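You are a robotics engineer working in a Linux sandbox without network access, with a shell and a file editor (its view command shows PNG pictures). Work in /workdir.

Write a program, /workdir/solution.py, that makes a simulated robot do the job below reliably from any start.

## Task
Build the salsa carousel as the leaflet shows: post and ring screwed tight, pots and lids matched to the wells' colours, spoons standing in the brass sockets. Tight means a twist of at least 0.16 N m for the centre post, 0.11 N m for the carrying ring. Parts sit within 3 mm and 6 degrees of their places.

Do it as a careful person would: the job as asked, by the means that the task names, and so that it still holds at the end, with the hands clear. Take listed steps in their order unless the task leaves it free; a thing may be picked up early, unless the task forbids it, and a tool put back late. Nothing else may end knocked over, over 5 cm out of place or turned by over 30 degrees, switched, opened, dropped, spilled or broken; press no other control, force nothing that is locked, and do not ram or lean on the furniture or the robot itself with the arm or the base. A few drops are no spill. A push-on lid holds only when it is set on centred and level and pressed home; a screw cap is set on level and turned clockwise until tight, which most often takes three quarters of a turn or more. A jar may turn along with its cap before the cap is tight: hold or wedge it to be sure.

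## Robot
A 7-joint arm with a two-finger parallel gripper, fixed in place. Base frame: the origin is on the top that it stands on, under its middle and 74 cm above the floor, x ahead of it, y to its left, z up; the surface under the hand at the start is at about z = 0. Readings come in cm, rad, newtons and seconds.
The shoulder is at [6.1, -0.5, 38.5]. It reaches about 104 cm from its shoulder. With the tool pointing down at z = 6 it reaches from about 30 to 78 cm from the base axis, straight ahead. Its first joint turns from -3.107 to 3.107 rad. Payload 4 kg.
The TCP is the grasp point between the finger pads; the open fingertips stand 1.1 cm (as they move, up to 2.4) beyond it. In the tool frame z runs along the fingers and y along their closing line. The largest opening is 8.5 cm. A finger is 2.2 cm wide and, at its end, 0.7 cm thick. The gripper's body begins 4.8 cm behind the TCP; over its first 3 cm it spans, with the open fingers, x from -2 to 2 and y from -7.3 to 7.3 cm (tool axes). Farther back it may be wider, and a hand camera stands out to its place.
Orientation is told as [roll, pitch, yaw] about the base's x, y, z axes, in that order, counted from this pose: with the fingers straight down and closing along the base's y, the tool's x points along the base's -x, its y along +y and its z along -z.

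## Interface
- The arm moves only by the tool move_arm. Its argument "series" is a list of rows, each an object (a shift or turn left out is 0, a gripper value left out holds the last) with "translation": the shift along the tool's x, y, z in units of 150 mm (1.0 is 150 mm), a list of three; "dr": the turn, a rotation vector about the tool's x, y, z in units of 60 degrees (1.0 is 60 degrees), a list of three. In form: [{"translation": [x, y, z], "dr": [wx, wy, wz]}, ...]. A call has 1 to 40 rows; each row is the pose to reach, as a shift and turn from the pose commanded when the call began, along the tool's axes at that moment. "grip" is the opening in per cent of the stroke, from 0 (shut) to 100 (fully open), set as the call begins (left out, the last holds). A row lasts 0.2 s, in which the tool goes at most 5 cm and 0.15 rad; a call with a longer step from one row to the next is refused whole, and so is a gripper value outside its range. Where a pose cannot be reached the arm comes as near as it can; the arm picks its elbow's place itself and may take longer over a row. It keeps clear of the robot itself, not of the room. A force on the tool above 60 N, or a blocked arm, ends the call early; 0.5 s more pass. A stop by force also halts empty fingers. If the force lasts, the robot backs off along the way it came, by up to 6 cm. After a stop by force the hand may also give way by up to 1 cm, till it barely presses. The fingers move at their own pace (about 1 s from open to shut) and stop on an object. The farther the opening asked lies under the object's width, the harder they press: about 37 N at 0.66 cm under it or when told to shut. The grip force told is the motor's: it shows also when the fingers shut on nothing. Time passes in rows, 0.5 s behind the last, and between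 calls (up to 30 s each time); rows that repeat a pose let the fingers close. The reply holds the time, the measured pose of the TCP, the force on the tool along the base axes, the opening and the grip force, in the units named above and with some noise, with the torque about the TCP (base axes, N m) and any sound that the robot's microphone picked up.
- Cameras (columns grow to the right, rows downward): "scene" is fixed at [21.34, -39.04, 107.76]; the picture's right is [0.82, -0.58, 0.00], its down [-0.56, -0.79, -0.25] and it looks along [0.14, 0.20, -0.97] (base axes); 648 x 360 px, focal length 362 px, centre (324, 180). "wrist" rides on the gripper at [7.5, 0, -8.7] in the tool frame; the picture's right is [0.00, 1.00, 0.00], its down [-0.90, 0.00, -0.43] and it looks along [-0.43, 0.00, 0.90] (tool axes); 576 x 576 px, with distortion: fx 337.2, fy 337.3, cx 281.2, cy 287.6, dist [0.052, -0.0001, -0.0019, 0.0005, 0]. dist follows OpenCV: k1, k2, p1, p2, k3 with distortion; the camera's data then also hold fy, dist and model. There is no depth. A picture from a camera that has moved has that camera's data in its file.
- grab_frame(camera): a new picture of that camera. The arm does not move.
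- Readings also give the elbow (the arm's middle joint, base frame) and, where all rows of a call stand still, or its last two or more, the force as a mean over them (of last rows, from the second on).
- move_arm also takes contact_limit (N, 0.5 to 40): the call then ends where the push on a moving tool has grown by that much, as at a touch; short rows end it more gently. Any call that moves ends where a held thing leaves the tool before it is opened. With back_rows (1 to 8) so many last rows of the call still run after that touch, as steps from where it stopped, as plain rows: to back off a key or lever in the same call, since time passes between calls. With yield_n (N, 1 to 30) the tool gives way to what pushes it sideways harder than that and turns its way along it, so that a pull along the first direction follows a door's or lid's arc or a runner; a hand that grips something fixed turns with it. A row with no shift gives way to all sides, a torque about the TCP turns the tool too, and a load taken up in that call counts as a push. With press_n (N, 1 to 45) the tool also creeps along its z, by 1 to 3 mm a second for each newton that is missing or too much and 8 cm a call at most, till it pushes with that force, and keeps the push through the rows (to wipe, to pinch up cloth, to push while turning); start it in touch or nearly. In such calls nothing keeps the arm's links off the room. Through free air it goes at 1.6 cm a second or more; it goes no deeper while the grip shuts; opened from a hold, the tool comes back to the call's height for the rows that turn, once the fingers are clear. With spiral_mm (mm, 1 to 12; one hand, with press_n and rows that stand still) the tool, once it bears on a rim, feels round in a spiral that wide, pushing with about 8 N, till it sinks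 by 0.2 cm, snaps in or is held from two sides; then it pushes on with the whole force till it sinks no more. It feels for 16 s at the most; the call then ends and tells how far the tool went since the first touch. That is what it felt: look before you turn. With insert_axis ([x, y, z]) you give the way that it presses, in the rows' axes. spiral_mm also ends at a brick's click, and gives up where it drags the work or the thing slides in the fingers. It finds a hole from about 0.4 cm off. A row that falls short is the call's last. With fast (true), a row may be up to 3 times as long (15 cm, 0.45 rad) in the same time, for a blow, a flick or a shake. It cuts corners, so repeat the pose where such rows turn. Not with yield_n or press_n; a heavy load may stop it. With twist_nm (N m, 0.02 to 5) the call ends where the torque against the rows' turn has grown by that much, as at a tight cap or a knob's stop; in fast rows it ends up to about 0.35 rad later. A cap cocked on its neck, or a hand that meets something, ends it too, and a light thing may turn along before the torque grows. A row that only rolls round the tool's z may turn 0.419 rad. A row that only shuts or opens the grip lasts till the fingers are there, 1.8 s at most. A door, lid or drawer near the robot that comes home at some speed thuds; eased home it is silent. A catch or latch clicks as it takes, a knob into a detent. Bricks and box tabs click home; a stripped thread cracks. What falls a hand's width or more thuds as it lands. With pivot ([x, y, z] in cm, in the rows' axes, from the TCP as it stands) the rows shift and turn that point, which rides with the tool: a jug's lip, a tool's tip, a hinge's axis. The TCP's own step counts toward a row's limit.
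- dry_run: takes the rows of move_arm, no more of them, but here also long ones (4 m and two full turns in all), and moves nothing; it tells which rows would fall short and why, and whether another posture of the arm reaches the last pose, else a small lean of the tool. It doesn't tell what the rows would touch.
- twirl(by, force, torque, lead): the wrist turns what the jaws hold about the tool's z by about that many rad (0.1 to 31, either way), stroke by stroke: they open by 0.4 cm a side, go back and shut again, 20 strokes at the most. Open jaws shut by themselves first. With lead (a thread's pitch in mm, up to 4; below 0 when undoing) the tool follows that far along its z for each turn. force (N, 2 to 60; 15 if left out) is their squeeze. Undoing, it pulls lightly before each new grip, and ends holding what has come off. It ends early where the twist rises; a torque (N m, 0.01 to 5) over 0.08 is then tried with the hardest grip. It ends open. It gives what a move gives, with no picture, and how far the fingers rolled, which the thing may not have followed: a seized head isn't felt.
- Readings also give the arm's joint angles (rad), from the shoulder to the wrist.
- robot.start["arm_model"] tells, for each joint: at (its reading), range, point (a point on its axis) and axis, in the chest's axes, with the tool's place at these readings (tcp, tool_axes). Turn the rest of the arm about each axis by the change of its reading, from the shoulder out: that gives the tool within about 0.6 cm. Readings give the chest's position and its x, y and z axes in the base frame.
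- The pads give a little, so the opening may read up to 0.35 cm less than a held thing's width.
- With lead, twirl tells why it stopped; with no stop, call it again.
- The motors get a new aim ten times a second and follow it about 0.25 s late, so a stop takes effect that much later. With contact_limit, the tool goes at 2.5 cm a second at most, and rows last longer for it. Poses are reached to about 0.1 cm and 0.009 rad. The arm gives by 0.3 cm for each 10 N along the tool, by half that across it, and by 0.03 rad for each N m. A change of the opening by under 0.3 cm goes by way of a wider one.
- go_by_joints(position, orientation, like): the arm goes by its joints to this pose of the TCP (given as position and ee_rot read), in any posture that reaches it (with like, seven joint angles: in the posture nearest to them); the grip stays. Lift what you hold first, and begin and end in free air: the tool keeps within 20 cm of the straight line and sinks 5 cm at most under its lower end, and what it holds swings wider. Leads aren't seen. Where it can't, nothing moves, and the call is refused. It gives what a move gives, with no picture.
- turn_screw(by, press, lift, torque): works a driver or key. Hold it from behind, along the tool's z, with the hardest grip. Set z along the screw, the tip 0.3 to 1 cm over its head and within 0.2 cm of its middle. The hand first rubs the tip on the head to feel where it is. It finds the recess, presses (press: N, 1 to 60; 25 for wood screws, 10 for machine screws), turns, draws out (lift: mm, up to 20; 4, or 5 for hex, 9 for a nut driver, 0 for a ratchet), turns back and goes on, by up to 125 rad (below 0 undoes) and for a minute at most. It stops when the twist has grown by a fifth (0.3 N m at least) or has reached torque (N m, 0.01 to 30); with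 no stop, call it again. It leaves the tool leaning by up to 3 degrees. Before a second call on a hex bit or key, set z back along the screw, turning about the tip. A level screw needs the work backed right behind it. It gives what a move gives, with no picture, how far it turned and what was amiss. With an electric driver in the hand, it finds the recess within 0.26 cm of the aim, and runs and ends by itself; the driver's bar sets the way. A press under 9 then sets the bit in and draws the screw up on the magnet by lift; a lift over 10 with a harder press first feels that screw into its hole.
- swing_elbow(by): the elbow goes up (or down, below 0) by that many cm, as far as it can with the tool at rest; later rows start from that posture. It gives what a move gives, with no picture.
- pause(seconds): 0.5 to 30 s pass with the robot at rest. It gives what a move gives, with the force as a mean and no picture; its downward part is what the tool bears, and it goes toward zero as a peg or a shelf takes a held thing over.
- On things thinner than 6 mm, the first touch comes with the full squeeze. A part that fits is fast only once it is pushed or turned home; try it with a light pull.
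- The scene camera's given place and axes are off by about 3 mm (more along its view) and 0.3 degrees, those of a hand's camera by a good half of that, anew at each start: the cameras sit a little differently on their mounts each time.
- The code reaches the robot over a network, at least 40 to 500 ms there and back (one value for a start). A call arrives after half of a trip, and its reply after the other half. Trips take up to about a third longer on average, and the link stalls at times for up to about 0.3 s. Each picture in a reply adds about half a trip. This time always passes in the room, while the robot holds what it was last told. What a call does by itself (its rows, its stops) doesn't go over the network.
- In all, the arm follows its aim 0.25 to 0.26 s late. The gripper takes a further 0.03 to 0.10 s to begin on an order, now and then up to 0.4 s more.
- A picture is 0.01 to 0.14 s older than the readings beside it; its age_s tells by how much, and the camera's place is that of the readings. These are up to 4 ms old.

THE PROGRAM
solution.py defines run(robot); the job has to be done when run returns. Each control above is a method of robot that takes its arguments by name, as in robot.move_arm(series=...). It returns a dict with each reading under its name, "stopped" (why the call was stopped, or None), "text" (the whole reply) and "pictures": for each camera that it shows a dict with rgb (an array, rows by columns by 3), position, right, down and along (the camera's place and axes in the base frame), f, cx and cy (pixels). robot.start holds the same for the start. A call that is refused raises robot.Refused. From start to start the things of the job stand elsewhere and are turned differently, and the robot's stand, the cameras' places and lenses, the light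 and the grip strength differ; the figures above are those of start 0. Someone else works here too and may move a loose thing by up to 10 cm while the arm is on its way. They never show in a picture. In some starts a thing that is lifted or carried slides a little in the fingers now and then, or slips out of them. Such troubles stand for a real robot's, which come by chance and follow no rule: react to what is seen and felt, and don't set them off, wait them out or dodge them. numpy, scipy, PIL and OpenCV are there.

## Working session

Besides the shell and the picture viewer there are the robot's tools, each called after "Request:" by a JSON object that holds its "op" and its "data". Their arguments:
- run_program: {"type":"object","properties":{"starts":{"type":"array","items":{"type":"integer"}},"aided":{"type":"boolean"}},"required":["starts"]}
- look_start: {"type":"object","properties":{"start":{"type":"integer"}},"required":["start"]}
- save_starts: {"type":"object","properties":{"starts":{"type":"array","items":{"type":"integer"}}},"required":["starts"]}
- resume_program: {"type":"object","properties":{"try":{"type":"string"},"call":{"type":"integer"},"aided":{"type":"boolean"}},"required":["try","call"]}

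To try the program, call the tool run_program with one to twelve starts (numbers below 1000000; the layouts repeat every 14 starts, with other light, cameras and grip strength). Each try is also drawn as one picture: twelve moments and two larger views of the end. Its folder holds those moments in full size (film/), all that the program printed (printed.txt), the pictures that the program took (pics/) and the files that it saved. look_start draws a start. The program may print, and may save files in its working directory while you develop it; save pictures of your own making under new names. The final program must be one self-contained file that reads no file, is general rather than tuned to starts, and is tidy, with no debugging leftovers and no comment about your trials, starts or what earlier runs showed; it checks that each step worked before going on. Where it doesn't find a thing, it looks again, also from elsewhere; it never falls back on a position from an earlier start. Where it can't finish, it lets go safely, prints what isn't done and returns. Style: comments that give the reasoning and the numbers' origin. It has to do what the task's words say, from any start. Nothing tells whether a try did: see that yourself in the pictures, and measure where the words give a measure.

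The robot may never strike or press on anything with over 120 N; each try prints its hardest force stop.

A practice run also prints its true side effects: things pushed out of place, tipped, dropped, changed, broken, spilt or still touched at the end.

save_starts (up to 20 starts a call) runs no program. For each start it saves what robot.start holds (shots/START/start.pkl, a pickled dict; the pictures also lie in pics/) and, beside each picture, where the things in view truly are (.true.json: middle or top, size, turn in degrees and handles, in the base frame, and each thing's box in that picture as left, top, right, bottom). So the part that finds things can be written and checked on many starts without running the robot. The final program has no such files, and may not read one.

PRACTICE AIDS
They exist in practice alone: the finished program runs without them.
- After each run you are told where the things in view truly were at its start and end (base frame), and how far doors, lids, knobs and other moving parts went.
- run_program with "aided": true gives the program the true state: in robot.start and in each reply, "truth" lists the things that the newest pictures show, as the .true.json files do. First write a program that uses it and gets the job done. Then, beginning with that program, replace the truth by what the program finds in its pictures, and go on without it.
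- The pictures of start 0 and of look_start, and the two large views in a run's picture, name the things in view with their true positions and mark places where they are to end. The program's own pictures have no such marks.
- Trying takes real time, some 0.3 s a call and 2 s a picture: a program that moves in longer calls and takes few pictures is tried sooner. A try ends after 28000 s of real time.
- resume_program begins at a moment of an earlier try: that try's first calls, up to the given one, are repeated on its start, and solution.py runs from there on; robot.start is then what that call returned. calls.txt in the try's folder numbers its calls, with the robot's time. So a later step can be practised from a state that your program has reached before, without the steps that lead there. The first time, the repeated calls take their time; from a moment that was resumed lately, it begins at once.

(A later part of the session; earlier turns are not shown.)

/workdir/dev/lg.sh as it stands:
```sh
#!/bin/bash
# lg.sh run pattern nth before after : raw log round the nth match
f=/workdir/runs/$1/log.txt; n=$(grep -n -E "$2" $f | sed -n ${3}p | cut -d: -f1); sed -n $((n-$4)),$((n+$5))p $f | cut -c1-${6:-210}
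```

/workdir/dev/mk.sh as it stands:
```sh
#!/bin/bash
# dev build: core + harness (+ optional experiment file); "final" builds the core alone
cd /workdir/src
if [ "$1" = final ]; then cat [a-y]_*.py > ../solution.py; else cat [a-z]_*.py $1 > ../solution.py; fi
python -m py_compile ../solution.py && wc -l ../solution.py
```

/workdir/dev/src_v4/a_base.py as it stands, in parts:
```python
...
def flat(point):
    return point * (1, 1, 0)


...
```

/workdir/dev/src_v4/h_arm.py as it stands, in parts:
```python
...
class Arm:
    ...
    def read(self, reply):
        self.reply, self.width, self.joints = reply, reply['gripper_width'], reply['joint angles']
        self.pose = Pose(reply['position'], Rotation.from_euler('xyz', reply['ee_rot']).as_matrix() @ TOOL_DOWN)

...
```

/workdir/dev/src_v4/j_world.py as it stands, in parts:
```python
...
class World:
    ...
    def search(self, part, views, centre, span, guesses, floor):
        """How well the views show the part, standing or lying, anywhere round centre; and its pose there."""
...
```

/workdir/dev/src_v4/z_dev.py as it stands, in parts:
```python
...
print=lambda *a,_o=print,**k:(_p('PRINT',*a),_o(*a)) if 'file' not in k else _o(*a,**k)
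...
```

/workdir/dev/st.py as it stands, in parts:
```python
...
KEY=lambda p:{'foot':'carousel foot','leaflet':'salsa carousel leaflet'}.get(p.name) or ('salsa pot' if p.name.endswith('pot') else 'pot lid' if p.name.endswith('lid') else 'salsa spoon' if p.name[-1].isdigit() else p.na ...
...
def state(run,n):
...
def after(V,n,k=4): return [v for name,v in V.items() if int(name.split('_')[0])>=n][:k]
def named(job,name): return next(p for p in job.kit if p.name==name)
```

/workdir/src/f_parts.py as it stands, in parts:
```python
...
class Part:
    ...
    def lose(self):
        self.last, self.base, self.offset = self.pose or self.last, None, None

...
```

```bash
cd /workdir/dev; python stats.py 018_ | cut -c1-330; cat spir.py; ./lg.sh 021_start67 "PRINT spoon.*not in its seat" 1 32 12 200 | grep -v "move_ .*grip"
```

```text
018_start14 ['0.25(9)', '0.16(3)'] 68:unseated bearing ring 0.84 1.61 | 136:spiral SET_IN centre post | 257:spiral SET_IN carrying ring | 499:unseated red lid 0.88 1.07 | 592:BIG
018_start15 ['0.25(5)', '0.17(5)'] 67:unseated bearing ring 0.82 1.31 | 89:turntable: the turntable is not where it was | 128:turntable: it slipped out of the fingers | 525:spiral SET_IN yellow lid | 565:unseated red lid 0.85 1.29 | 715:unseated spoon 3 0.90 1.02
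018_start16 ['0.23(6)', '0.16(5)'] 14:BIG | 15:BIG | 66:spiral SET_IN bearing ring | 74:unseated bearing ring 0.76 1.49 | 144:spiral SET_IN centre post | 345:unseated carrying ring 0.61 1.59 | 581:spiral SET_IN spoon 1
018_start18 ['0.25(5)', '0.15(4)'] 13:BIG | 63:spiral SET_IN bearing ring | 71:unseated bearing ring 0.82 1.41 | 109:spiral SET_IN turntable | 143:spiral SET_IN centre post | 498:spiral SET_IN red lid | 506:unseated red lid 0.85 1.16
018_start19 ['0.21(7)', '0.18(6)'] 68:unseated bearing ring 0.91 1.48 | 139:spiral SET_IN centre post | 506:unseated red lid 0.85 1.57 | 547:unseated green lid 0.70 1.61 | 660:spiral SET_IN spoon 3
018_start20 ['0.22(4)', '0.15(3)'] 14:BIG | 70:unseated bearing ring 0.78 1.24 | 327:unseated carrying ring 0.61 1.94 | 500:unseated red lid 0.85 1.41 | 542:unseated green lid 0.77 1.39 | 653:spiral SET_IN spoon 3
018_start22 ['0.26(8)', '0.15(5)'] 13:BIG | 64:spiral SET_IN bearing ring | 72:unseated bearing ring 0.84 1.34 | 110:spiral SET_IN turntable | 357:unseated carrying ring 0.77 1.43 | 564:unseated green lid 0.83 1.12 | 607:spiral SET_IN spoon 1 | 609:spiral SET_IN spoon 1 | 617:unseated spoon 1 0.86 1.14
018_start23 ['0.26(5)', '0.18(4)'] 66:unseated bearing ring 0.83 1.45 | 77:unseated bearing ring 0.87 1.36 | 78:bearing ring: it is not in its seat | 116:slid bearing ring | 159:spiral SET_IN turntable | 376:unseated carrying ring 0.77 1.27 | 534:red lid: it slipped out of the fingers | 642:spiral SET_IN spoon 1 | 650:unseated s
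018_start24 ['0.20(8)', '0.16(6)'] 63:spiral SET_IN bearing ring | 71:unseated bearing ring 0.93 1.20 | 107:spiral SET_IN turntable | 352:unseated carrying ring 0.89 1.25
018_start25 ['0.23(7)', '0.15(4)'] 61:spiral SET_IN bearing ring | 69:unseated bearing ring 0.86 1.13 | 103:spiral SET_IN turntable | 518:unseated green lid 0.81 1.32
018_start26 ['0.24(8)', '0.16(6)'] 13:BIG | 69:unseated bearing ring 0.81 1.62 | 440:yellow lid: the yellow lid is not where it was
018_start27 ['0.23(10)', '0.15(4)'] 71:unseated bearing ring 0.96 1.12 | 110:spiral SET_IN turntable | 445:green pot: it slipped out of the fingers | 595:unseated green lid 0.82 1.53
bearing ring   seated sup min 0.76 p10 0.79  misfit max 1.62 p90 1.49 | held min 0.61 p10 0.81 | conf min 0.69 p10 0.75
turntable      seated sup min 0.86 p10 0.87  misfit max 0.21 p90 0.17 | held min 0.81 p10 0.82 | conf min 0.66 p10 0.85
centre post    seated sup min 0.85 p10 0.89  misfit max 0.64 p90 0.59 | held min 0.77 p10 0.78 | conf min 0.63 p10 0.70
carrying ring  seated sup min 0.61 p10 0.73  misfit max 1.94 p90 1.30 | held min 0.70 p10 0.87 | conf min 0.71 p10 0.73
pot            seated sup min 0.68 p10 0.81  misfit max 0.88 p90 0.51 | held min 0.47 p10 0.71 | conf min 0.60 p10 0.72
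lid            seated sup min 0.70 p10 0.81  misfit max 1.61 p90 1.12 | held min 0.88 p10 0.92 | conf min 0.84 p10 0.89
spoon          seated sup min 0.69 p10 0.78  misfit max 1.22 p90 0.81 | held min 0.72 p10 0.80 | conf min 0.71 p10 0.80
import sys,re,glob,collections
C=collections.defaultdict(list)
for f in sorted(sum([glob.glob(f'/workdir/runs/{a}*/log.txt') for a in sys.argv[1:]],[])):
    cur=None
    for l in open(f):
        if l.startswith('SET_IN'):
            nm=l.split(None,1)[1].strip(); k='spoon' if nm[-1].isdigit() else nm.split()[-1]; cur=[f.split('/')[3],0,'']; C[k].append(cur)
        elif l[0].isupper() and not l.startswith('DROP'): cur=None
        elif cur is not None:
            if 'spiral' in l: cur[1]+=1
            if 'measure_held' in l and not cur[2]: cur[2]=l.split('hand')[-1].strip()
for k,v in C.items():
    print(k,len(v),collections.Counter(x[1] for x in v))
print(*[x for x in C['spoon'] if x[2] and abs(eval(x[2].split('][')[1][:-1])[2])<0.95],sep='\n')
  c 605 move_ 1  [36.09,23.78,15.12] [0.0,0.0,-2.22] F [-0.5,0.4,-0.5] T 0.02 w 2.64 j [-0.2,0.2,0.5,0.0] t 1042.0  
LIFT spoon 3
  c 607 move_ 5  [36.05,23.85,18.34] [0.0,0.0,-2.22] F [-0.1,0.6,-0.5] T -0.02 w 0.81 j [-0.2,0.2,0.6,0.1] t 1045.0  
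SET_IN spoon 3
  c 608 move_ 1  [36.02,23.89,20.62] [0.0,0.0,-2.22] F [-0.9,-0.5,0.4] T -0.01 w 0.81 j [-0.2,0.2,0.7,0.1] t 1046.0  
  c 609 move_ 25  [36.2,23.4,20.62] [0.0,0.01,1.32] F [1.3,0.7,1.0] T -0.04 w 0.81 j [0.5,-0.4,0.7,-2.1] t 1051.6  
  c 610 look
  measure_held spoon 3 False 0.87/44  [36.23,23.58,9.7] err [0.04,0.13,-0.0] yaw -179.6 tilt 0.5/1 hand [-0.26,-0.04,10.89][0.013,-0.0,-1.0] 
  confirm turntable  0.86/432  [29.02,25.33,2.8] err [-0.08,0.03,0.03] yaw 0.5 tilt 0.0/0  
  c 611 move_ 2 {'contact_limit': 5} [36.05,23.31,18.0] [0.0,0.02,1.32] F [0.1,0.2,0.0] T -0.01 w 0.81 j [0.5,-0.4,0.7,-2.1] t 1053.7  
  c 612 move_ 1  [36.04,23.31,18.04] [0.0,0.02,1.32] F [-0.3,0.2,-0.5] T -0.02 w 0.81 j [0.5,-0.4,0.7,-2.1] t 1054.5  
  c 613 move_ 1  [36.11,23.42,18.02] [0.0,0.02,1.32] F [-0.5,0.1,-0.5] T 0.02 w 0.81 j [0.5,-0.4,0.7,-2.1] t 1055.3  
  c 614 move_ 10 {'contact_limit': 5} [36.11,23.49,15.07] [0.0,0.02,1.32] F [-0.1,0.0,1.5] T -0.01 w 0.81 j [0.4,-0.5,0.6,-2.0] t 1057.9 STOP row 10: the force on the tool changed by as much as was as
LET_GO spoon 3
  c 616 move_ 3  [36.13,23.49,21.14] [-0.0,0.01,1.32] F [0.3,0.1,-0.2] T 0.0 w 1.8 j [0.5,-0.4,0.7,-2.1] t 1060.1  
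VERIFY spoon 3
  c 617 look
  confirm turntable  0.87/430  [29.03,25.35,2.8] err [-0.07,0.05,0.03] yaw 0.4 tilt 0.0/0  
  seated spoon 3 False 0.70/54 0.96/57 0.96/57 (9 fits) misfit 29.91 off [-0.03,-0.07,0.13] [36.19,23.48,4.2] err [-0.01,-0.02,0.0] yaw -179.6 tilt 0.0/0  
  c 618 move_ 1  [36.18,23.45,23.13] [0.0,0.01,1.32] F [0.0,-0.1,0.0] T -0.03 w 1.8 j [0.6,-0.3,0.8,-2.2] t 1061.8  
  c 619 move_ 4  [36.13,23.94,23.93] [0.0,0.0,1.66] F [-0.6,0.3,-0.1] T 0.02 w 1.8 j [0.5,-0.3,0.8,-1.9] t 1063.2  
  c 620 look
  c 621 move_ 13  [35.81,23.56,23.94] [0.0,0.0,3.06] F [0.8,-0.5,-0.3] T 0.0 w 1.8 j [0.1,-0.1,0.8,-0.7] t 1066.7  
  c 622 look
  c 623 move_ 15  [36.19,23.1,23.9] [0.0,0.0,-1.62] F [0.5,0.1,-0.6] T 0.04 w 1.8 j [-0.3,0.2,0.8,0.7] t 1070.7  
  c 624 look
  c 625 move_ 13  [36.58,23.38,23.9] [0.0,0.0,-0.22] F [-0.1,-0.5,-0.1] T -0.03 w 1.8 j [-0.7,0.4,0.8,1.9] t 1074.2  
  c 626 look
  confirm turntable  0.82/1509  [29.03,25.35,2.8] err [-0.07,0.05,0.03] yaw 0.4 tilt 0.0/0  
  seated spoon 3 False 0.41/238 0.83/238 0.79/237 (10 fits) misfit 29.98 off [-0.04,-0.02,0.0] [36.19,23.48,4.2] err [-0.01,-0.02,0.0] yaw -179.6 tilt 0.0/0  
PRINT spoon 3: it is not in its seat
RECOVER 
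  c 628 move_ 3  [36.46,23.33,29.94] [0.0,0.0,-0.22] F [0.0,-0.3,-0.1] T -0.01 w 2.76 j [-0.7,0.3,1.0,2.0] t 1078.7  
LOCATE spoon 3
  c 629 move_ 2  [33.63,24.11,28.79] [0.0,0.0,-0.22] F [-0.1,0.2,0.7] T 0.0 w 2.76 j [-0.7,0.3,1.0,1.9] t 1079.9  
  c 630 move_ 2  [33.75,24.02,24.08] [-0.0,-0.0,-0.23] F [-0.6,0.0,-0.1] T -0.03 w 2.76 j [-0.7,0.4,0.8,1.8] t 1081.0  
  c 631 look
  c 632 move_ 13  [36.31,26.1,23.92] [0.0,-0.0,-1.62] F [0.3,0.6,0.2] T 0.02 w 2.76 j [-0.3,0.2,0.8,0.6] t 1084.6  
  c 633 look
  c 634 move_ 15  [38.84,23.35,23.85] [-0.0,-0.0,3.06] F [0.0,0.0,-0.1] T 0.0 w 2.76 j [0.1,-0.1,0.8,-0.6] t 1088.6  
  c 635 look
  c 636 move_ 13  [36.44,20.9,23.81] [0.0,-0.0,1.66] F [-0.5,-0.1,-0.7] T 0.0 w 2.76 j [0.5,-0.3,0.8,-1.8] t 1092.1  
```

```bash
cd /workdir/dev; sed -n 781,905p ../runs/021_start58/log.txt | grep -v "^  c .*move_ [0-9]*  \[" | cut -c1-190 | grep -v look | head -70
```

```text
  measure_held spoon 3 True 0.53/15 0.86/16  [38.7,22.14,9.23] err [-0.01,-0.23,-0.47] yaw -0.7 tilt 0.7/0 hand [-3.0,-0.03,11.12][0.235,-0.0,-0.972] 
  confirm turntable  0.89/333  [31.62,23.9,2.8] err [0.02,-0.0,0.03] yaw 0.3 tilt 0.0/0  
  c 576 move_ 1 {'contact_limit': 5} [38.95,22.64,18.7] [0.0,0.24,-1.79] F [-0.4,-0.2,-0.8] T 0.0 w 0.79 j [-0.3,-0.1,0.4,0.9] t 999.0  
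  c 579 move_ 10 {'contact_limit': 5} [39.12,22.57,17.55] [0.0,0.24,-1.79] F [-0.3,-0.1,2.7] T 0.0 w 0.79 j [-0.3,-0.1,0.3,0.9] t 1002.4 STOP row 6: the force on the tool changed by as much 
  c 580 move_ 2 {'press_n': 8, 'spiral_mm': 3, 'insert_axis': [-0.23469951901244462, -1.7915035865952788e-08, 0.9720679687014315]} [38.95,22.49,15.03] [0.0,0.24,-1.81] F [0.2,-0.2,6.9] T -0.
  c 581 move_ 1 {'contact_limit': 5} [38.95,22.5,15.02] [0.0,0.24,-1.81] F [-0.4,0.1,4.2] T 0.01 w 0.79 j [-0.3,-0.0,0.2,0.9] t 1019.0  
  measure_held spoon 3 True 0.72/14 0.79/17  [38.81,22.12,9.07] err [-0.12,-0.47,-1.03] yaw -0.8 tilt 1.0/1 BIG hand [-3.2,-0.12,11.54][0.217,-0.0,-0.976] 
  confirm turntable  0.91/324  [31.59,23.91,2.8] err [-0.01,0.01,0.03] yaw 0.2 tilt 0.0/0  
  c 584 move_ 1 {'contact_limit': 5} [39.07,23.02,18.93] [0.0,0.22,-1.78] F [-0.7,0.4,-0.3] T -0.01 w 0.79 j [-0.3,-0.0,0.4,0.9] t 1023.2  
  c 587 move_ 10 {'contact_limit': 5} [39.11,22.99,17.39] [0.0,0.22,-1.78] F [0.6,-0.4,3.1] T -0.01 w 0.79 j [-0.3,-0.0,0.4,0.9] t 1026.9 STOP row 7: the force on the tool changed by as much
  c 588 move_ 2 {'press_n': 8, 'spiral_mm': 3, 'insert_axis': [-0.2159790006107144, 0.001172006594265535, 0.9763973052480944]} [38.94,22.52,14.96] [0.01,0.22,-1.77] F [0.0,0.0,6.6] T -0.04 w
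  c 589 move_ 2 {'contact_limit': 5} [38.93,22.45,15.3] [0.01,0.22,-1.77] F [-0.5,0.4,-1.0] T 0.03 w 0.79 j [-0.3,0.0,0.3,0.9] t 1039.7  
PRINT spoon 3: it does not go into its seat
RECOVER 
PUT_DOWN spoon 3
  measure_held spoon 3 False 0.86/16  [38.88,21.92,9.49] err [-0.2,-0.41,-1.11] yaw -0.8 tilt 0.9/1 BIG hand [-3.12,-0.16,11.57][0.207,-0.0,-0.978] 
SET_IN spoon 3
  measure_held spoon 3 True 0.69/17 0.80/24  [39.5,22.2,9.52] err [-0.16,0.06,-1.19] yaw -0.8 tilt 3.8/2 hand [-2.54,-0.12,11.75][0.141,-0.0,-0.99] 
  confirm turntable  0.85/200  [31.61,23.92,2.8] err [0.01,0.02,0.03] yaw -0.2 tilt 0.0/0  
  c 594 move_ 2 {'contact_limit': 5} [39.71,22.09,19.0] [0.0,0.14,2.93] F [0.3,0.0,-0.1] T 0.02 w 0.79 j [0.3,-0.1,0.5,-0.7] t 1048.1  
  c 597 move_ 10 {'contact_limit': 5} [39.65,21.99,15.5] [0.0,0.14,2.93] F [0.2,0.9,0.2] T 0.02 w 0.79 j [0.3,-0.2,0.4,-0.7] t 1052.4  
  measure_held spoon 3 True 0.59/21 0.84/17  [38.58,22.46,10.23] err [-0.32,0.08,-0.68] yaw -0.1 tilt 4.3/5 BIG hand [-2.87,-0.08,11.15][0.216,-0.0,-0.976] 
  confirm turntable  0.82/221  [31.59,23.94,2.8] err [-0.01,0.04,0.03] yaw 0.3 tilt 0.0/0  
  c 600 move_ 2 {'contact_limit': 5} [39.22,22.16,18.77] [0.0,0.21,2.92] F [0.1,0.4,0.2] T -0.01 w 0.79 j [0.4,-0.1,0.4,-0.8] t 1056.9  
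  c 602 move_ 10 {'contact_limit': 5} [39.2,22.17,17.32] [-0.0,0.22,2.92] F [0.8,0.2,3.2] T 0.01 w 0.79 j [0.4,-0.1,0.4,-0.8] t 1059.7 STOP row 6: the force on the tool changed by as much as
  c 603 move_ 2 {'press_n': 8, 'spiral_mm': 3, 'insert_axis': [-0.21504258836586923, -7.057043754510347e-07, 0.9766046719058891]} [39.23,22.32,17.07] [0.0,0.21,2.91] F [-0.3,-0.1,7.8] T -0.0
  c 604 move_ 6 {'contact_limit': 5} [39.41,22.32,17.14] [0.0,0.22,2.92] F [-0.2,-0.4,3.0] T -0.02 w 0.79 j [0.4,-0.1,0.4,-0.8] t 1078.0 STOP row 3: the force on the tool changed by as much 
  c 605 move_ 2 {'press_n': 8, 'spiral_mm': 3, 'insert_axis': [-0.2055248734342185, -0.0019573024798306797, 0.9786499350466699]} [39.6,22.1,16.96] [-0.01,0.22,2.9] F [-0.1,-0.2,7.8] T 0.04 w
  c 606 move_ 5 {'contact_limit': 5} [39.56,22.12,17.01] [-0.02,0.22,2.91] F [-0.7,-0.3,3.5] T 0.02 w 0.79 j [0.4,-0.1,0.3,-0.8] t 1096.4 STOP row 3: the force on the tool changed by as much
  c 607 move_ 2 {'press_n': 8, 'spiral_mm': 3, 'insert_axis': [-0.22018098021923355, 0.011705227532793613, 0.9753888063731833]} [39.87,22.18,16.83] [-0.02,0.22,2.89] F [-0.1,-0.1,7.8] T 0.0 
  c 608 move_ 5 {'contact_limit': 5} [39.99,22.17,16.89] [-0.02,0.22,2.91] F [0.7,-0.2,3.0] T 0.01 w 0.79 j [0.4,-0.1,0.3,-0.8] t 1115.0 STOP row 3: the force on the tool changed by as much 
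LET_GO spoon 3
  c 609 move_ 1 {'grip': 21.1} [39.92,22.1,16.78] [-0.02,0.22,2.91] F [-0.1,-0.0,1.0] T 0.02 w 1.78 j [0.4,-0.1,0.3,-0.8] t 1116.0  
  confirm turntable  0.86/355  [31.62,23.98,2.8] err [0.02,0.08,0.03] yaw 0.3 tilt 0.0/0  
TAKE spoon 3
  c 614 move_ 1 {'grip': 30.6} [25.0,24.95,21.68] [0.0,0.4,2.97] F [-0.3,-0.3,-0.1] T 0.02 w 2.54 j [0.0,0.8,0.6,-2.2] t 1122.7  
  confirm spoon 3  0.82/309 0.82/309 0.41/63 (10 fits)  [39.12,22.55,4.2] err [-5.98,-4.95,9.1] yaw 48.4 tilt 0.0/90 BIG  
  c 618 move_ 1 {'grip': 30.6} [38.87,22.52,21.99] [0.0,0.0,2.96] F [-0.2,-0.2,-0.1] T -0.02 w 2.54 j [-0.5,0.3,0.8,-1.1] t 1127.2  
  confirm spoon 3  0.92/397 0.92/397 0.43/46 (10 fits)  [39.02,22.56,4.2] err [-6.08,-4.94,9.1] yaw 103.5 tilt 0.0/90 BIG  
  c 622 move_ 1 {'grip': 30.6} [40.88,22.51,21.78] [0.0,0.24,-0.06] F [0.3,-0.2,-0.2] T -0.01 w 2.54 j [-1.3,0.8,1.4,1.8] t 1136.1  
  c 623 swing 0 {'by': 13.6} [40.88,22.49,21.74] [0.0,0.25,-0.06] F [-0.3,-0.3,0.2] T -0.01 w 2.54 j [-0.4,0.1,1.1,2.4] t 1138.8  
  confirm spoon 3  0.85/436 0.85/436 0.45/83 (10 fits)  [39.12,22.84,4.2] err [-5.98,-4.66,9.1] yaw -165.7 tilt 0.0/90 BIG  
PRINT spoon 3: it keeps changing its place
RECOVER 
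  c 626 move_ 1 {'grip': 41.6} [40.09,24.01,21.84] [0.0,-0.25,-2.25] F [-0.1,0.0,-0.1] T 0.02 w 3.56 j [0.3,-0.1,1.1,0.4] t 1145.2  
  confirm turntable  0.87/351  [31.55,23.92,2.8] err [-0.05,0.02,0.03] yaw 0.3 tilt 0.0/0  
TAKE spoon 3
  c 631 move_ 1 {'grip': 30.6} [31.86,17.18,21.61] [-0.0,0.4,-1.53] F [-0.1,0.2,0.2] T 0.0 w 2.56 j [-0.5,-0.5,0.4,1.9] t 1151.4  
  confirm spoon 3  0.86/436 0.86/436 0.40/74 (10 fits)  [39.15,22.36,4.2] err [-5.95,-5.14,9.1] yaw 88.9 tilt 0.0/90 BIG  
  c 634 move_ 1 {'grip': 30.6} [40.48,21.67,21.9] [-0.0,-0.25,2.48] F [0.1,-0.1,0.0] T -0.01 w 2.56 j [0.3,-0.5,1.0,-0.7] t 1158.0  
  confirm spoon 3  0.86/405 0.86/405 0.51/88 (10 fits)  [39.24,22.42,4.2] err [-5.86,-5.08,9.1] yaw 87.8 tilt 0.0/90 BIG  
  c 638 move_ 2 {'contact_limit': 4} [39.24,22.41,15.21] [-0.0,-0.25,-2.52] F [0.5,-0.4,0.1] T 0.01 w 2.56 j [0.1,-0.1,0.9,0.1] t 1164.8  
  confirm spoon 3  0.85/396 0.85/396 0.49/99 (10 fits)  [39.21,22.38,4.2] err [-5.89,-5.12,9.1] yaw 6.0 tilt 0.0/90 BIG  
  c 641 move_ 1 {'grip': 30.6} [40.62,23.5,21.9] [-0.0,-0.25,-2.52] F [-0.1,0.1,-0.0] T 0.02 w 2.56 j [0.1,-0.1,1.1,0.1] t 1167.7  
  !! confirm Trouble('the spoon 3 is not where it was') 0.88/272 0.88/272 0.22/66 (10 fits)
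PRINT spoon 3: the spoon 3 is not where it was
RECOVER 
  c 644 move_ 1 {'grip': 41.9} [38.08,23.65,21.83] [0.0,-0.26,-0.8] F [-0.2,-0.1,0.2] T 0.01 w 3.57 j [-0.2,0.5,0.8,1.1] t 1173.3  
LOCATE spoon 3
  search spoon 3  0.81/311 0.83/303 0.77/302 (40 fits) worth 0.77 at [45.11,27.52,0.5] tilt 90    
  locate spoon 3    [40.64,24.11,0.5] err [-0.17,-0.11,0.0] yaw 89.4 tilt 90.0/90  
  TRUTH spoon 3 [([29.1, 30.9, 9.6], 0), ([26.7, 18.4, 9.6], 0), ([45.1, 27.5, 0.5], 90)]
  confirm turntable  0.86/359  [31.59,23.96,2.8] err [-0.01,0.06,0.03] yaw 0.3 tilt 0.0/0  
TAKE spoon 3
  c 657 move_ 1 {'grip': 25.4} [27.91,29.48,21.89] [-0.0,0.4,2.15] F [0.1,0.0,0.1] T -0.03 w 2.15 j [0.7,-0.1,0.9,-2.0] t 1223.5  
  confirm spoon 3  0.72/113  [40.93,24.25,0.5] err [0.07,0.08,0.0] yaw 90.1 tilt 90.0/90  
  c 662 move_ 2 {'contact_limit': 4} [46.07,28.27,2.67] [-0.0,-0.48,-2.47] F [0.6,0.1,0.3] T 0.02 w 2.15 j [0.0,-0.0,1.3,0.1] t 1233.1  
  confirm spoon 3  0.67/106  [40.75,24.13,0.5] err [-0.09,-0.05,0.0] yaw 90.0 tilt 90.0/90  
```

```bash
cd /workdir/dev; cat t15.py; grep -n -A14 "^LOCATE" ../runs/021_start6[4-9]/log.txt | grep -E "LOCATE|look|search" | awk -F: '{print $1,$2,$3}' | cut -c1-150 | grep -E "LOCATE|search" | head -60
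```

```text
from st import *
import time
for run,n,name,c in (('019_start33',328,'yellow pot',(42.2,22.5)),('019_start33',346,'yellow pot',(45.4,30.4)),('019_start37',None,'yellow pot',(41.2,20.3)),('019_start34',None,'red lid',(25.5,27)),('019_start36',None,'red lid',(48.9,39)),('019_start29',None,'carrying ring',(38.2,29.3))):
    if n is None:
        names=[x[0] for x in pickle.load(open(f'/workdir/runs/{run}/views.pkl','rb'))]
        n=int(next(x for x in names if 'locate_'+name.replace(' ','') in x).split('_')[0])
    job,V=state(run,n-1); part=named(job,name); part.lose(); t=time.time()
    w,P=job.search(part,after(V,n),np.array(c+(0,)),14,[],0)
    print(run,n,name,'%.2f'%w,P(part.middle).round(2),np.degrees(P.tilt).round(),'%.0fs'%(time.time()-t))
    part.put(P); t=time.time()
    G=sorted(job.side_grips(part),key=lambda g:-g[0])
    print('  grips',len(G),'%.1fs'%(time.time()-t),[(round(g[0],1),round(g[2],1),(P*g[1]).p.round(1).tolist(),round(np.degrees(PI-(P*g[1]).tilt))) for g in G[:3]])
../runs/021_start64/log.txt 163 LOCATE centre post
../runs/021_start64/log.txt-173-  search centre post  0.83/357 0.83/357 0.81/357 (25 fits) worth 0.81 at [25.05,39.95,4.77] tilt 0      
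../runs/021_start64/log.txt 333 LOCATE carrying ring
../runs/021_start64/log.txt-344-  search carrying ring  0.82/361 0.82/361 0.81/369 (30 fits) worth 0.81 at [25.96,37.98,2.66] tilt 0      
../runs/021_start65/log.txt 379 LOCATE yellow pot
../runs/021_start65/log.txt-389-  search yellow pot  0.84/957 0.84/946 0.24/864 (28 fits) worth 0.84 at [33.72,12.87,3.19] tilt 18      
../runs/021_start65/log.txt 458 LOCATE red pot
../runs/021_start65/log.txt-469-  search red pot  0.78/578 0.91/396 0.22/842 (28 fits) worth 0.78 at [56.11,26.56,3.08] tilt 89      
../runs/021_start65/log.txt 503 LOCATE red pot
../runs/021_start65/log.txt-513-  search red pot  0.74/945 0.90/522 0.72/941 (29 fits) worth 0.72 at [53.1,22.24,2.63] tilt 0      
../runs/021_start65/log.txt 611 LOCATE yellow lid
../runs/021_start65/log.txt-620-  search yellow lid  0.68/458 0.77/291 0.21/192 (28 fits) worth 0.68 at [32.69,35.87,1.66] tilt 134      
../runs/021_start65/log.txt 671 LOCATE yellow lid
../runs/021_start65/log.txt-681-  search yellow lid  0.86/518 0.90/104 0.86/519 (28 fits) worth 0.86 at [57.02,23.12,1.79] tilt 129      
../runs/021_start65/log.txt 712 LOCATE yellow lid
../runs/021_start65/log.txt-722-  search yellow lid  0.94/338 0.95/26 0.93/338 (29 fits) worth 0.93 at [57.32,22.43,1.71] tilt 0      
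../runs/021_start66/log.txt 607 LOCATE spoon 2
../runs/021_start66/log.txt-617-  search spoon 2  0.77/307 1.00/10 0.78/307 (40 fits) worth 0.78 at [44.17,31.41,0.5] tilt 90      
../runs/021_start66/log.txt 648 LOCATE spoon 2
../runs/021_start66/log.txt-658-  search spoon 2  0.79/346 0.79/348 0.78/347 (40 fits) worth 0.78 at [53.84,30.1,0.5] tilt 90      
../runs/021_start66/log.txt 770 LOCATE spoon 3
../runs/021_start66/log.txt-780-  search spoon 3  0.86/301 0.86/299 0.86/299 (39 fits) worth 0.86 at [39.98,31.76,4.79] tilt 90      
../runs/021_start66/log.txt 811 LOCATE spoon 3
../runs/021_start66/log.txt-822-  search spoon 3  0.81/355 0.82/352 0.82/352 (39 fits) worth 0.82 at [50.25,28.76,1.41] tilt 91      
../runs/021_start67/log.txt 574 LOCATE spoon 1
../runs/021_start67/log.txt-584-  search spoon 1  0.83/339 0.85/274 0.85/274 (40 fits) worth 0.85 at [48.2,37.27,0.5] tilt 90      
../runs/021_start67/log.txt 615 LOCATE spoon 1
../runs/021_start67/log.txt-626-  search spoon 1  0.81/356 0.81/356 0.80/356 (40 fits) worth 0.80 at [45.93,36.6,0.5] tilt 90      
../runs/021_start67/log.txt 760 LOCATE spoon 3
../runs/021_start67/log.txt-771-  search spoon 3  0.77/359 0.77/359 0.76/358 (39 fits) worth 0.76 at [50.96,26.18,0.79] tilt 85      
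../runs/021_start67/log.txt 862 LOCATE spoon 3
../runs/021_start67/log.txt-872-  search spoon 3  0.75/264 0.75/264 0.75/263 (39 fits) worth 0.75 at [36.17,23.5,9.95] tilt 0      
../runs/021_start68/log.txt 577 LOCATE spoon 1
../runs/021_start68/log.txt-588-  search spoon 1  0.81/251 0.81/251 0.78/251 (40 fits) worth 0.78 at [45.67,38.29,5.62] tilt 0      
../runs/021_start68/log.txt 658 LOCATE spoon 2
../runs/021_start68/log.txt-669-  search spoon 2  0.75/362 0.75/362 0.66/357 (40 fits) worth 0.66 at [47.95,21.07,0.5] tilt 90      
../runs/021_start69/log.txt 589 LOCATE spoon 2
../runs/021_start69/log.txt-600-  search spoon 2  0.82/340 0.83/341 0.81/340 (40 fits) worth 0.81 at [53.73,29.22,0.5] tilt 90      
../runs/021_start69/log.txt 704 LOCATE spoon 3
../runs/021_start69/log.txt-715-  search spoon 3  0.78/347 0.90/364 0.81/347 (40 fits) worth 0.81 at [44.7,35.54,0.5] tilt 90      
```

```bash
cd /workdir/dev; cat > t22.py <<'E'
from st import *
import time,re
for run in sys.argv[1:]:
    L=open(f'/workdir/runs/{run}/log.txt').read().split('\n')
    for i,l in enumerate(L):
        if not l.startswith('LOCATE'): continue
        name=l[7:].strip(); n=int(next(m for m in L[i:] if m.startswith('  c')).split()[1])
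        s=next(m for m in L[i:] if m.startswith('  search')); m=re.search(r'worth (\S+) at (\S+) tilt (\d+)',s)
        job,V=state(run,n-1); part=named(job,name); part.lose(); t=time.time(); vs=after(V,n)
        c=np.array(eval(m[2]))
        w,P=job.search(part,vs,flat(c)+(1,1,0),14,[],0)
        T=[t for v in vs for t in v.truth if t['name']==KEY(part)]; T=min(T,key=lambda t:np.linalg.norm(t['centre']-c))
        mid=P((0,0,5.4)) if 'spoon' in name else P(part.middle)
        print(run,n,name,'was',m[1],m[3],'now %.2f'%w,'err',(mid-T['centre']).round(2),'tilt',np.degrees(P.tilt).round(),T['tilt'],'%.0fs'%(time.time()-t),flush=True)
E
export OMP_NUM_THREADS=1; (python t22.py 021_start64 021_start65  > o0.txt 2>&1 &  python t22.py 021_start66 021_start68 > o1.txt 2>&1; wait); cat o0.txt o1.txt
```

```text
Still running in the background as job /tmp/bash_jobs.1000/8a8af4319dac (pid 6813).
```

```bash
cd /workdir/dev; cat o0.txt o1.txt; cat /tmp/bash_jobs.1000/8a8af4319dac/rc 2>/dev/null; ps aux | grep t22 | grep -v grep | wc -l; grep -n "end_on" ../src/*.py
```

```text
021_start64 107 centre post was 0.81 0 now 0.82 err [ 0.05  0.05 -0.03] tilt 0.0 0 57s
021_start64 245 carrying ring was 0.81 0 now 0.82 err [ 0.06 -0.03 -0.04] tilt 0.0 0 18s
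021_start65 303 yellow pot was 0.84 18 now 0.85 err [-0.04  0.05  0.08] tilt 17.0 17 12s
021_start65 358 red pot was 0.78 89 now 0.78 err [0.01 0.04 0.06] tilt 89.0 90 12s
021_start65 391 red pot was 0.72 0 now 0.75 err [0.   0.04 0.03] tilt 0.0 0 13s
021_start65 465 yellow lid was 0.68 134 now 0.79 err [-0.01  0.    0.03] tilt 129.0 130 10s
021_start65 511 yellow lid was 0.86 129 now 0.86 err [ 0.02  0.02 -0.  ] tilt 129.0 130 10s
021_start65 541 yellow lid was 0.93 0 now 0.93 err [0.02 0.03 0.01] tilt 0.0 0 9s
021_start66 450 spoon 2 was 0.78 90 now 0.77 err [-0.19 -0.14  0.  ] tilt 90.0 90 94s
021_start66 479 spoon 2 was 0.78 90 now 0.79 err [ 0.09 -0.07  0.  ] tilt 90.0 90 72s
021_start66 567 spoon 3 was 0.86 90 now 0.87 err [ 0.07 -0.06  0.09] tilt 90.0 90 66s
021_start66 596 spoon 3 was 0.82 91 now 0.83 err [-0.07  0.05  0.92] tilt 90.0 90 64s
021_start68 436 spoon 1 was 0.78 0 now 0.80 err [-0.03 -0.01  0.  ] tilt 0.0 0 68s
021_start68 492 spoon 2 was 0.66 90 now 0.76 err [-0.03 -0.05  0.  ] tilt 90.0 90 63s
0
0
../src/f_parts.py:70:    def end_on(self, offset):
../src/k_handling.py:55:                worth = min(take, give) + 0.3 * (take + give) - (PI - grip.tilt) - 0.8 * part.end_on(grip.inv())
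../src/k_handling.py:156:        if part.end_on(before):
```

```bash
cd /workdir; dev/mk.sh; rm -rf dev/src_v4; cp -r src dev/src_v4; df -h /workdir | tail -1
```

```text
1966 ../solution.py
/dev/vda        252G  6.4G   75G   8% /
```

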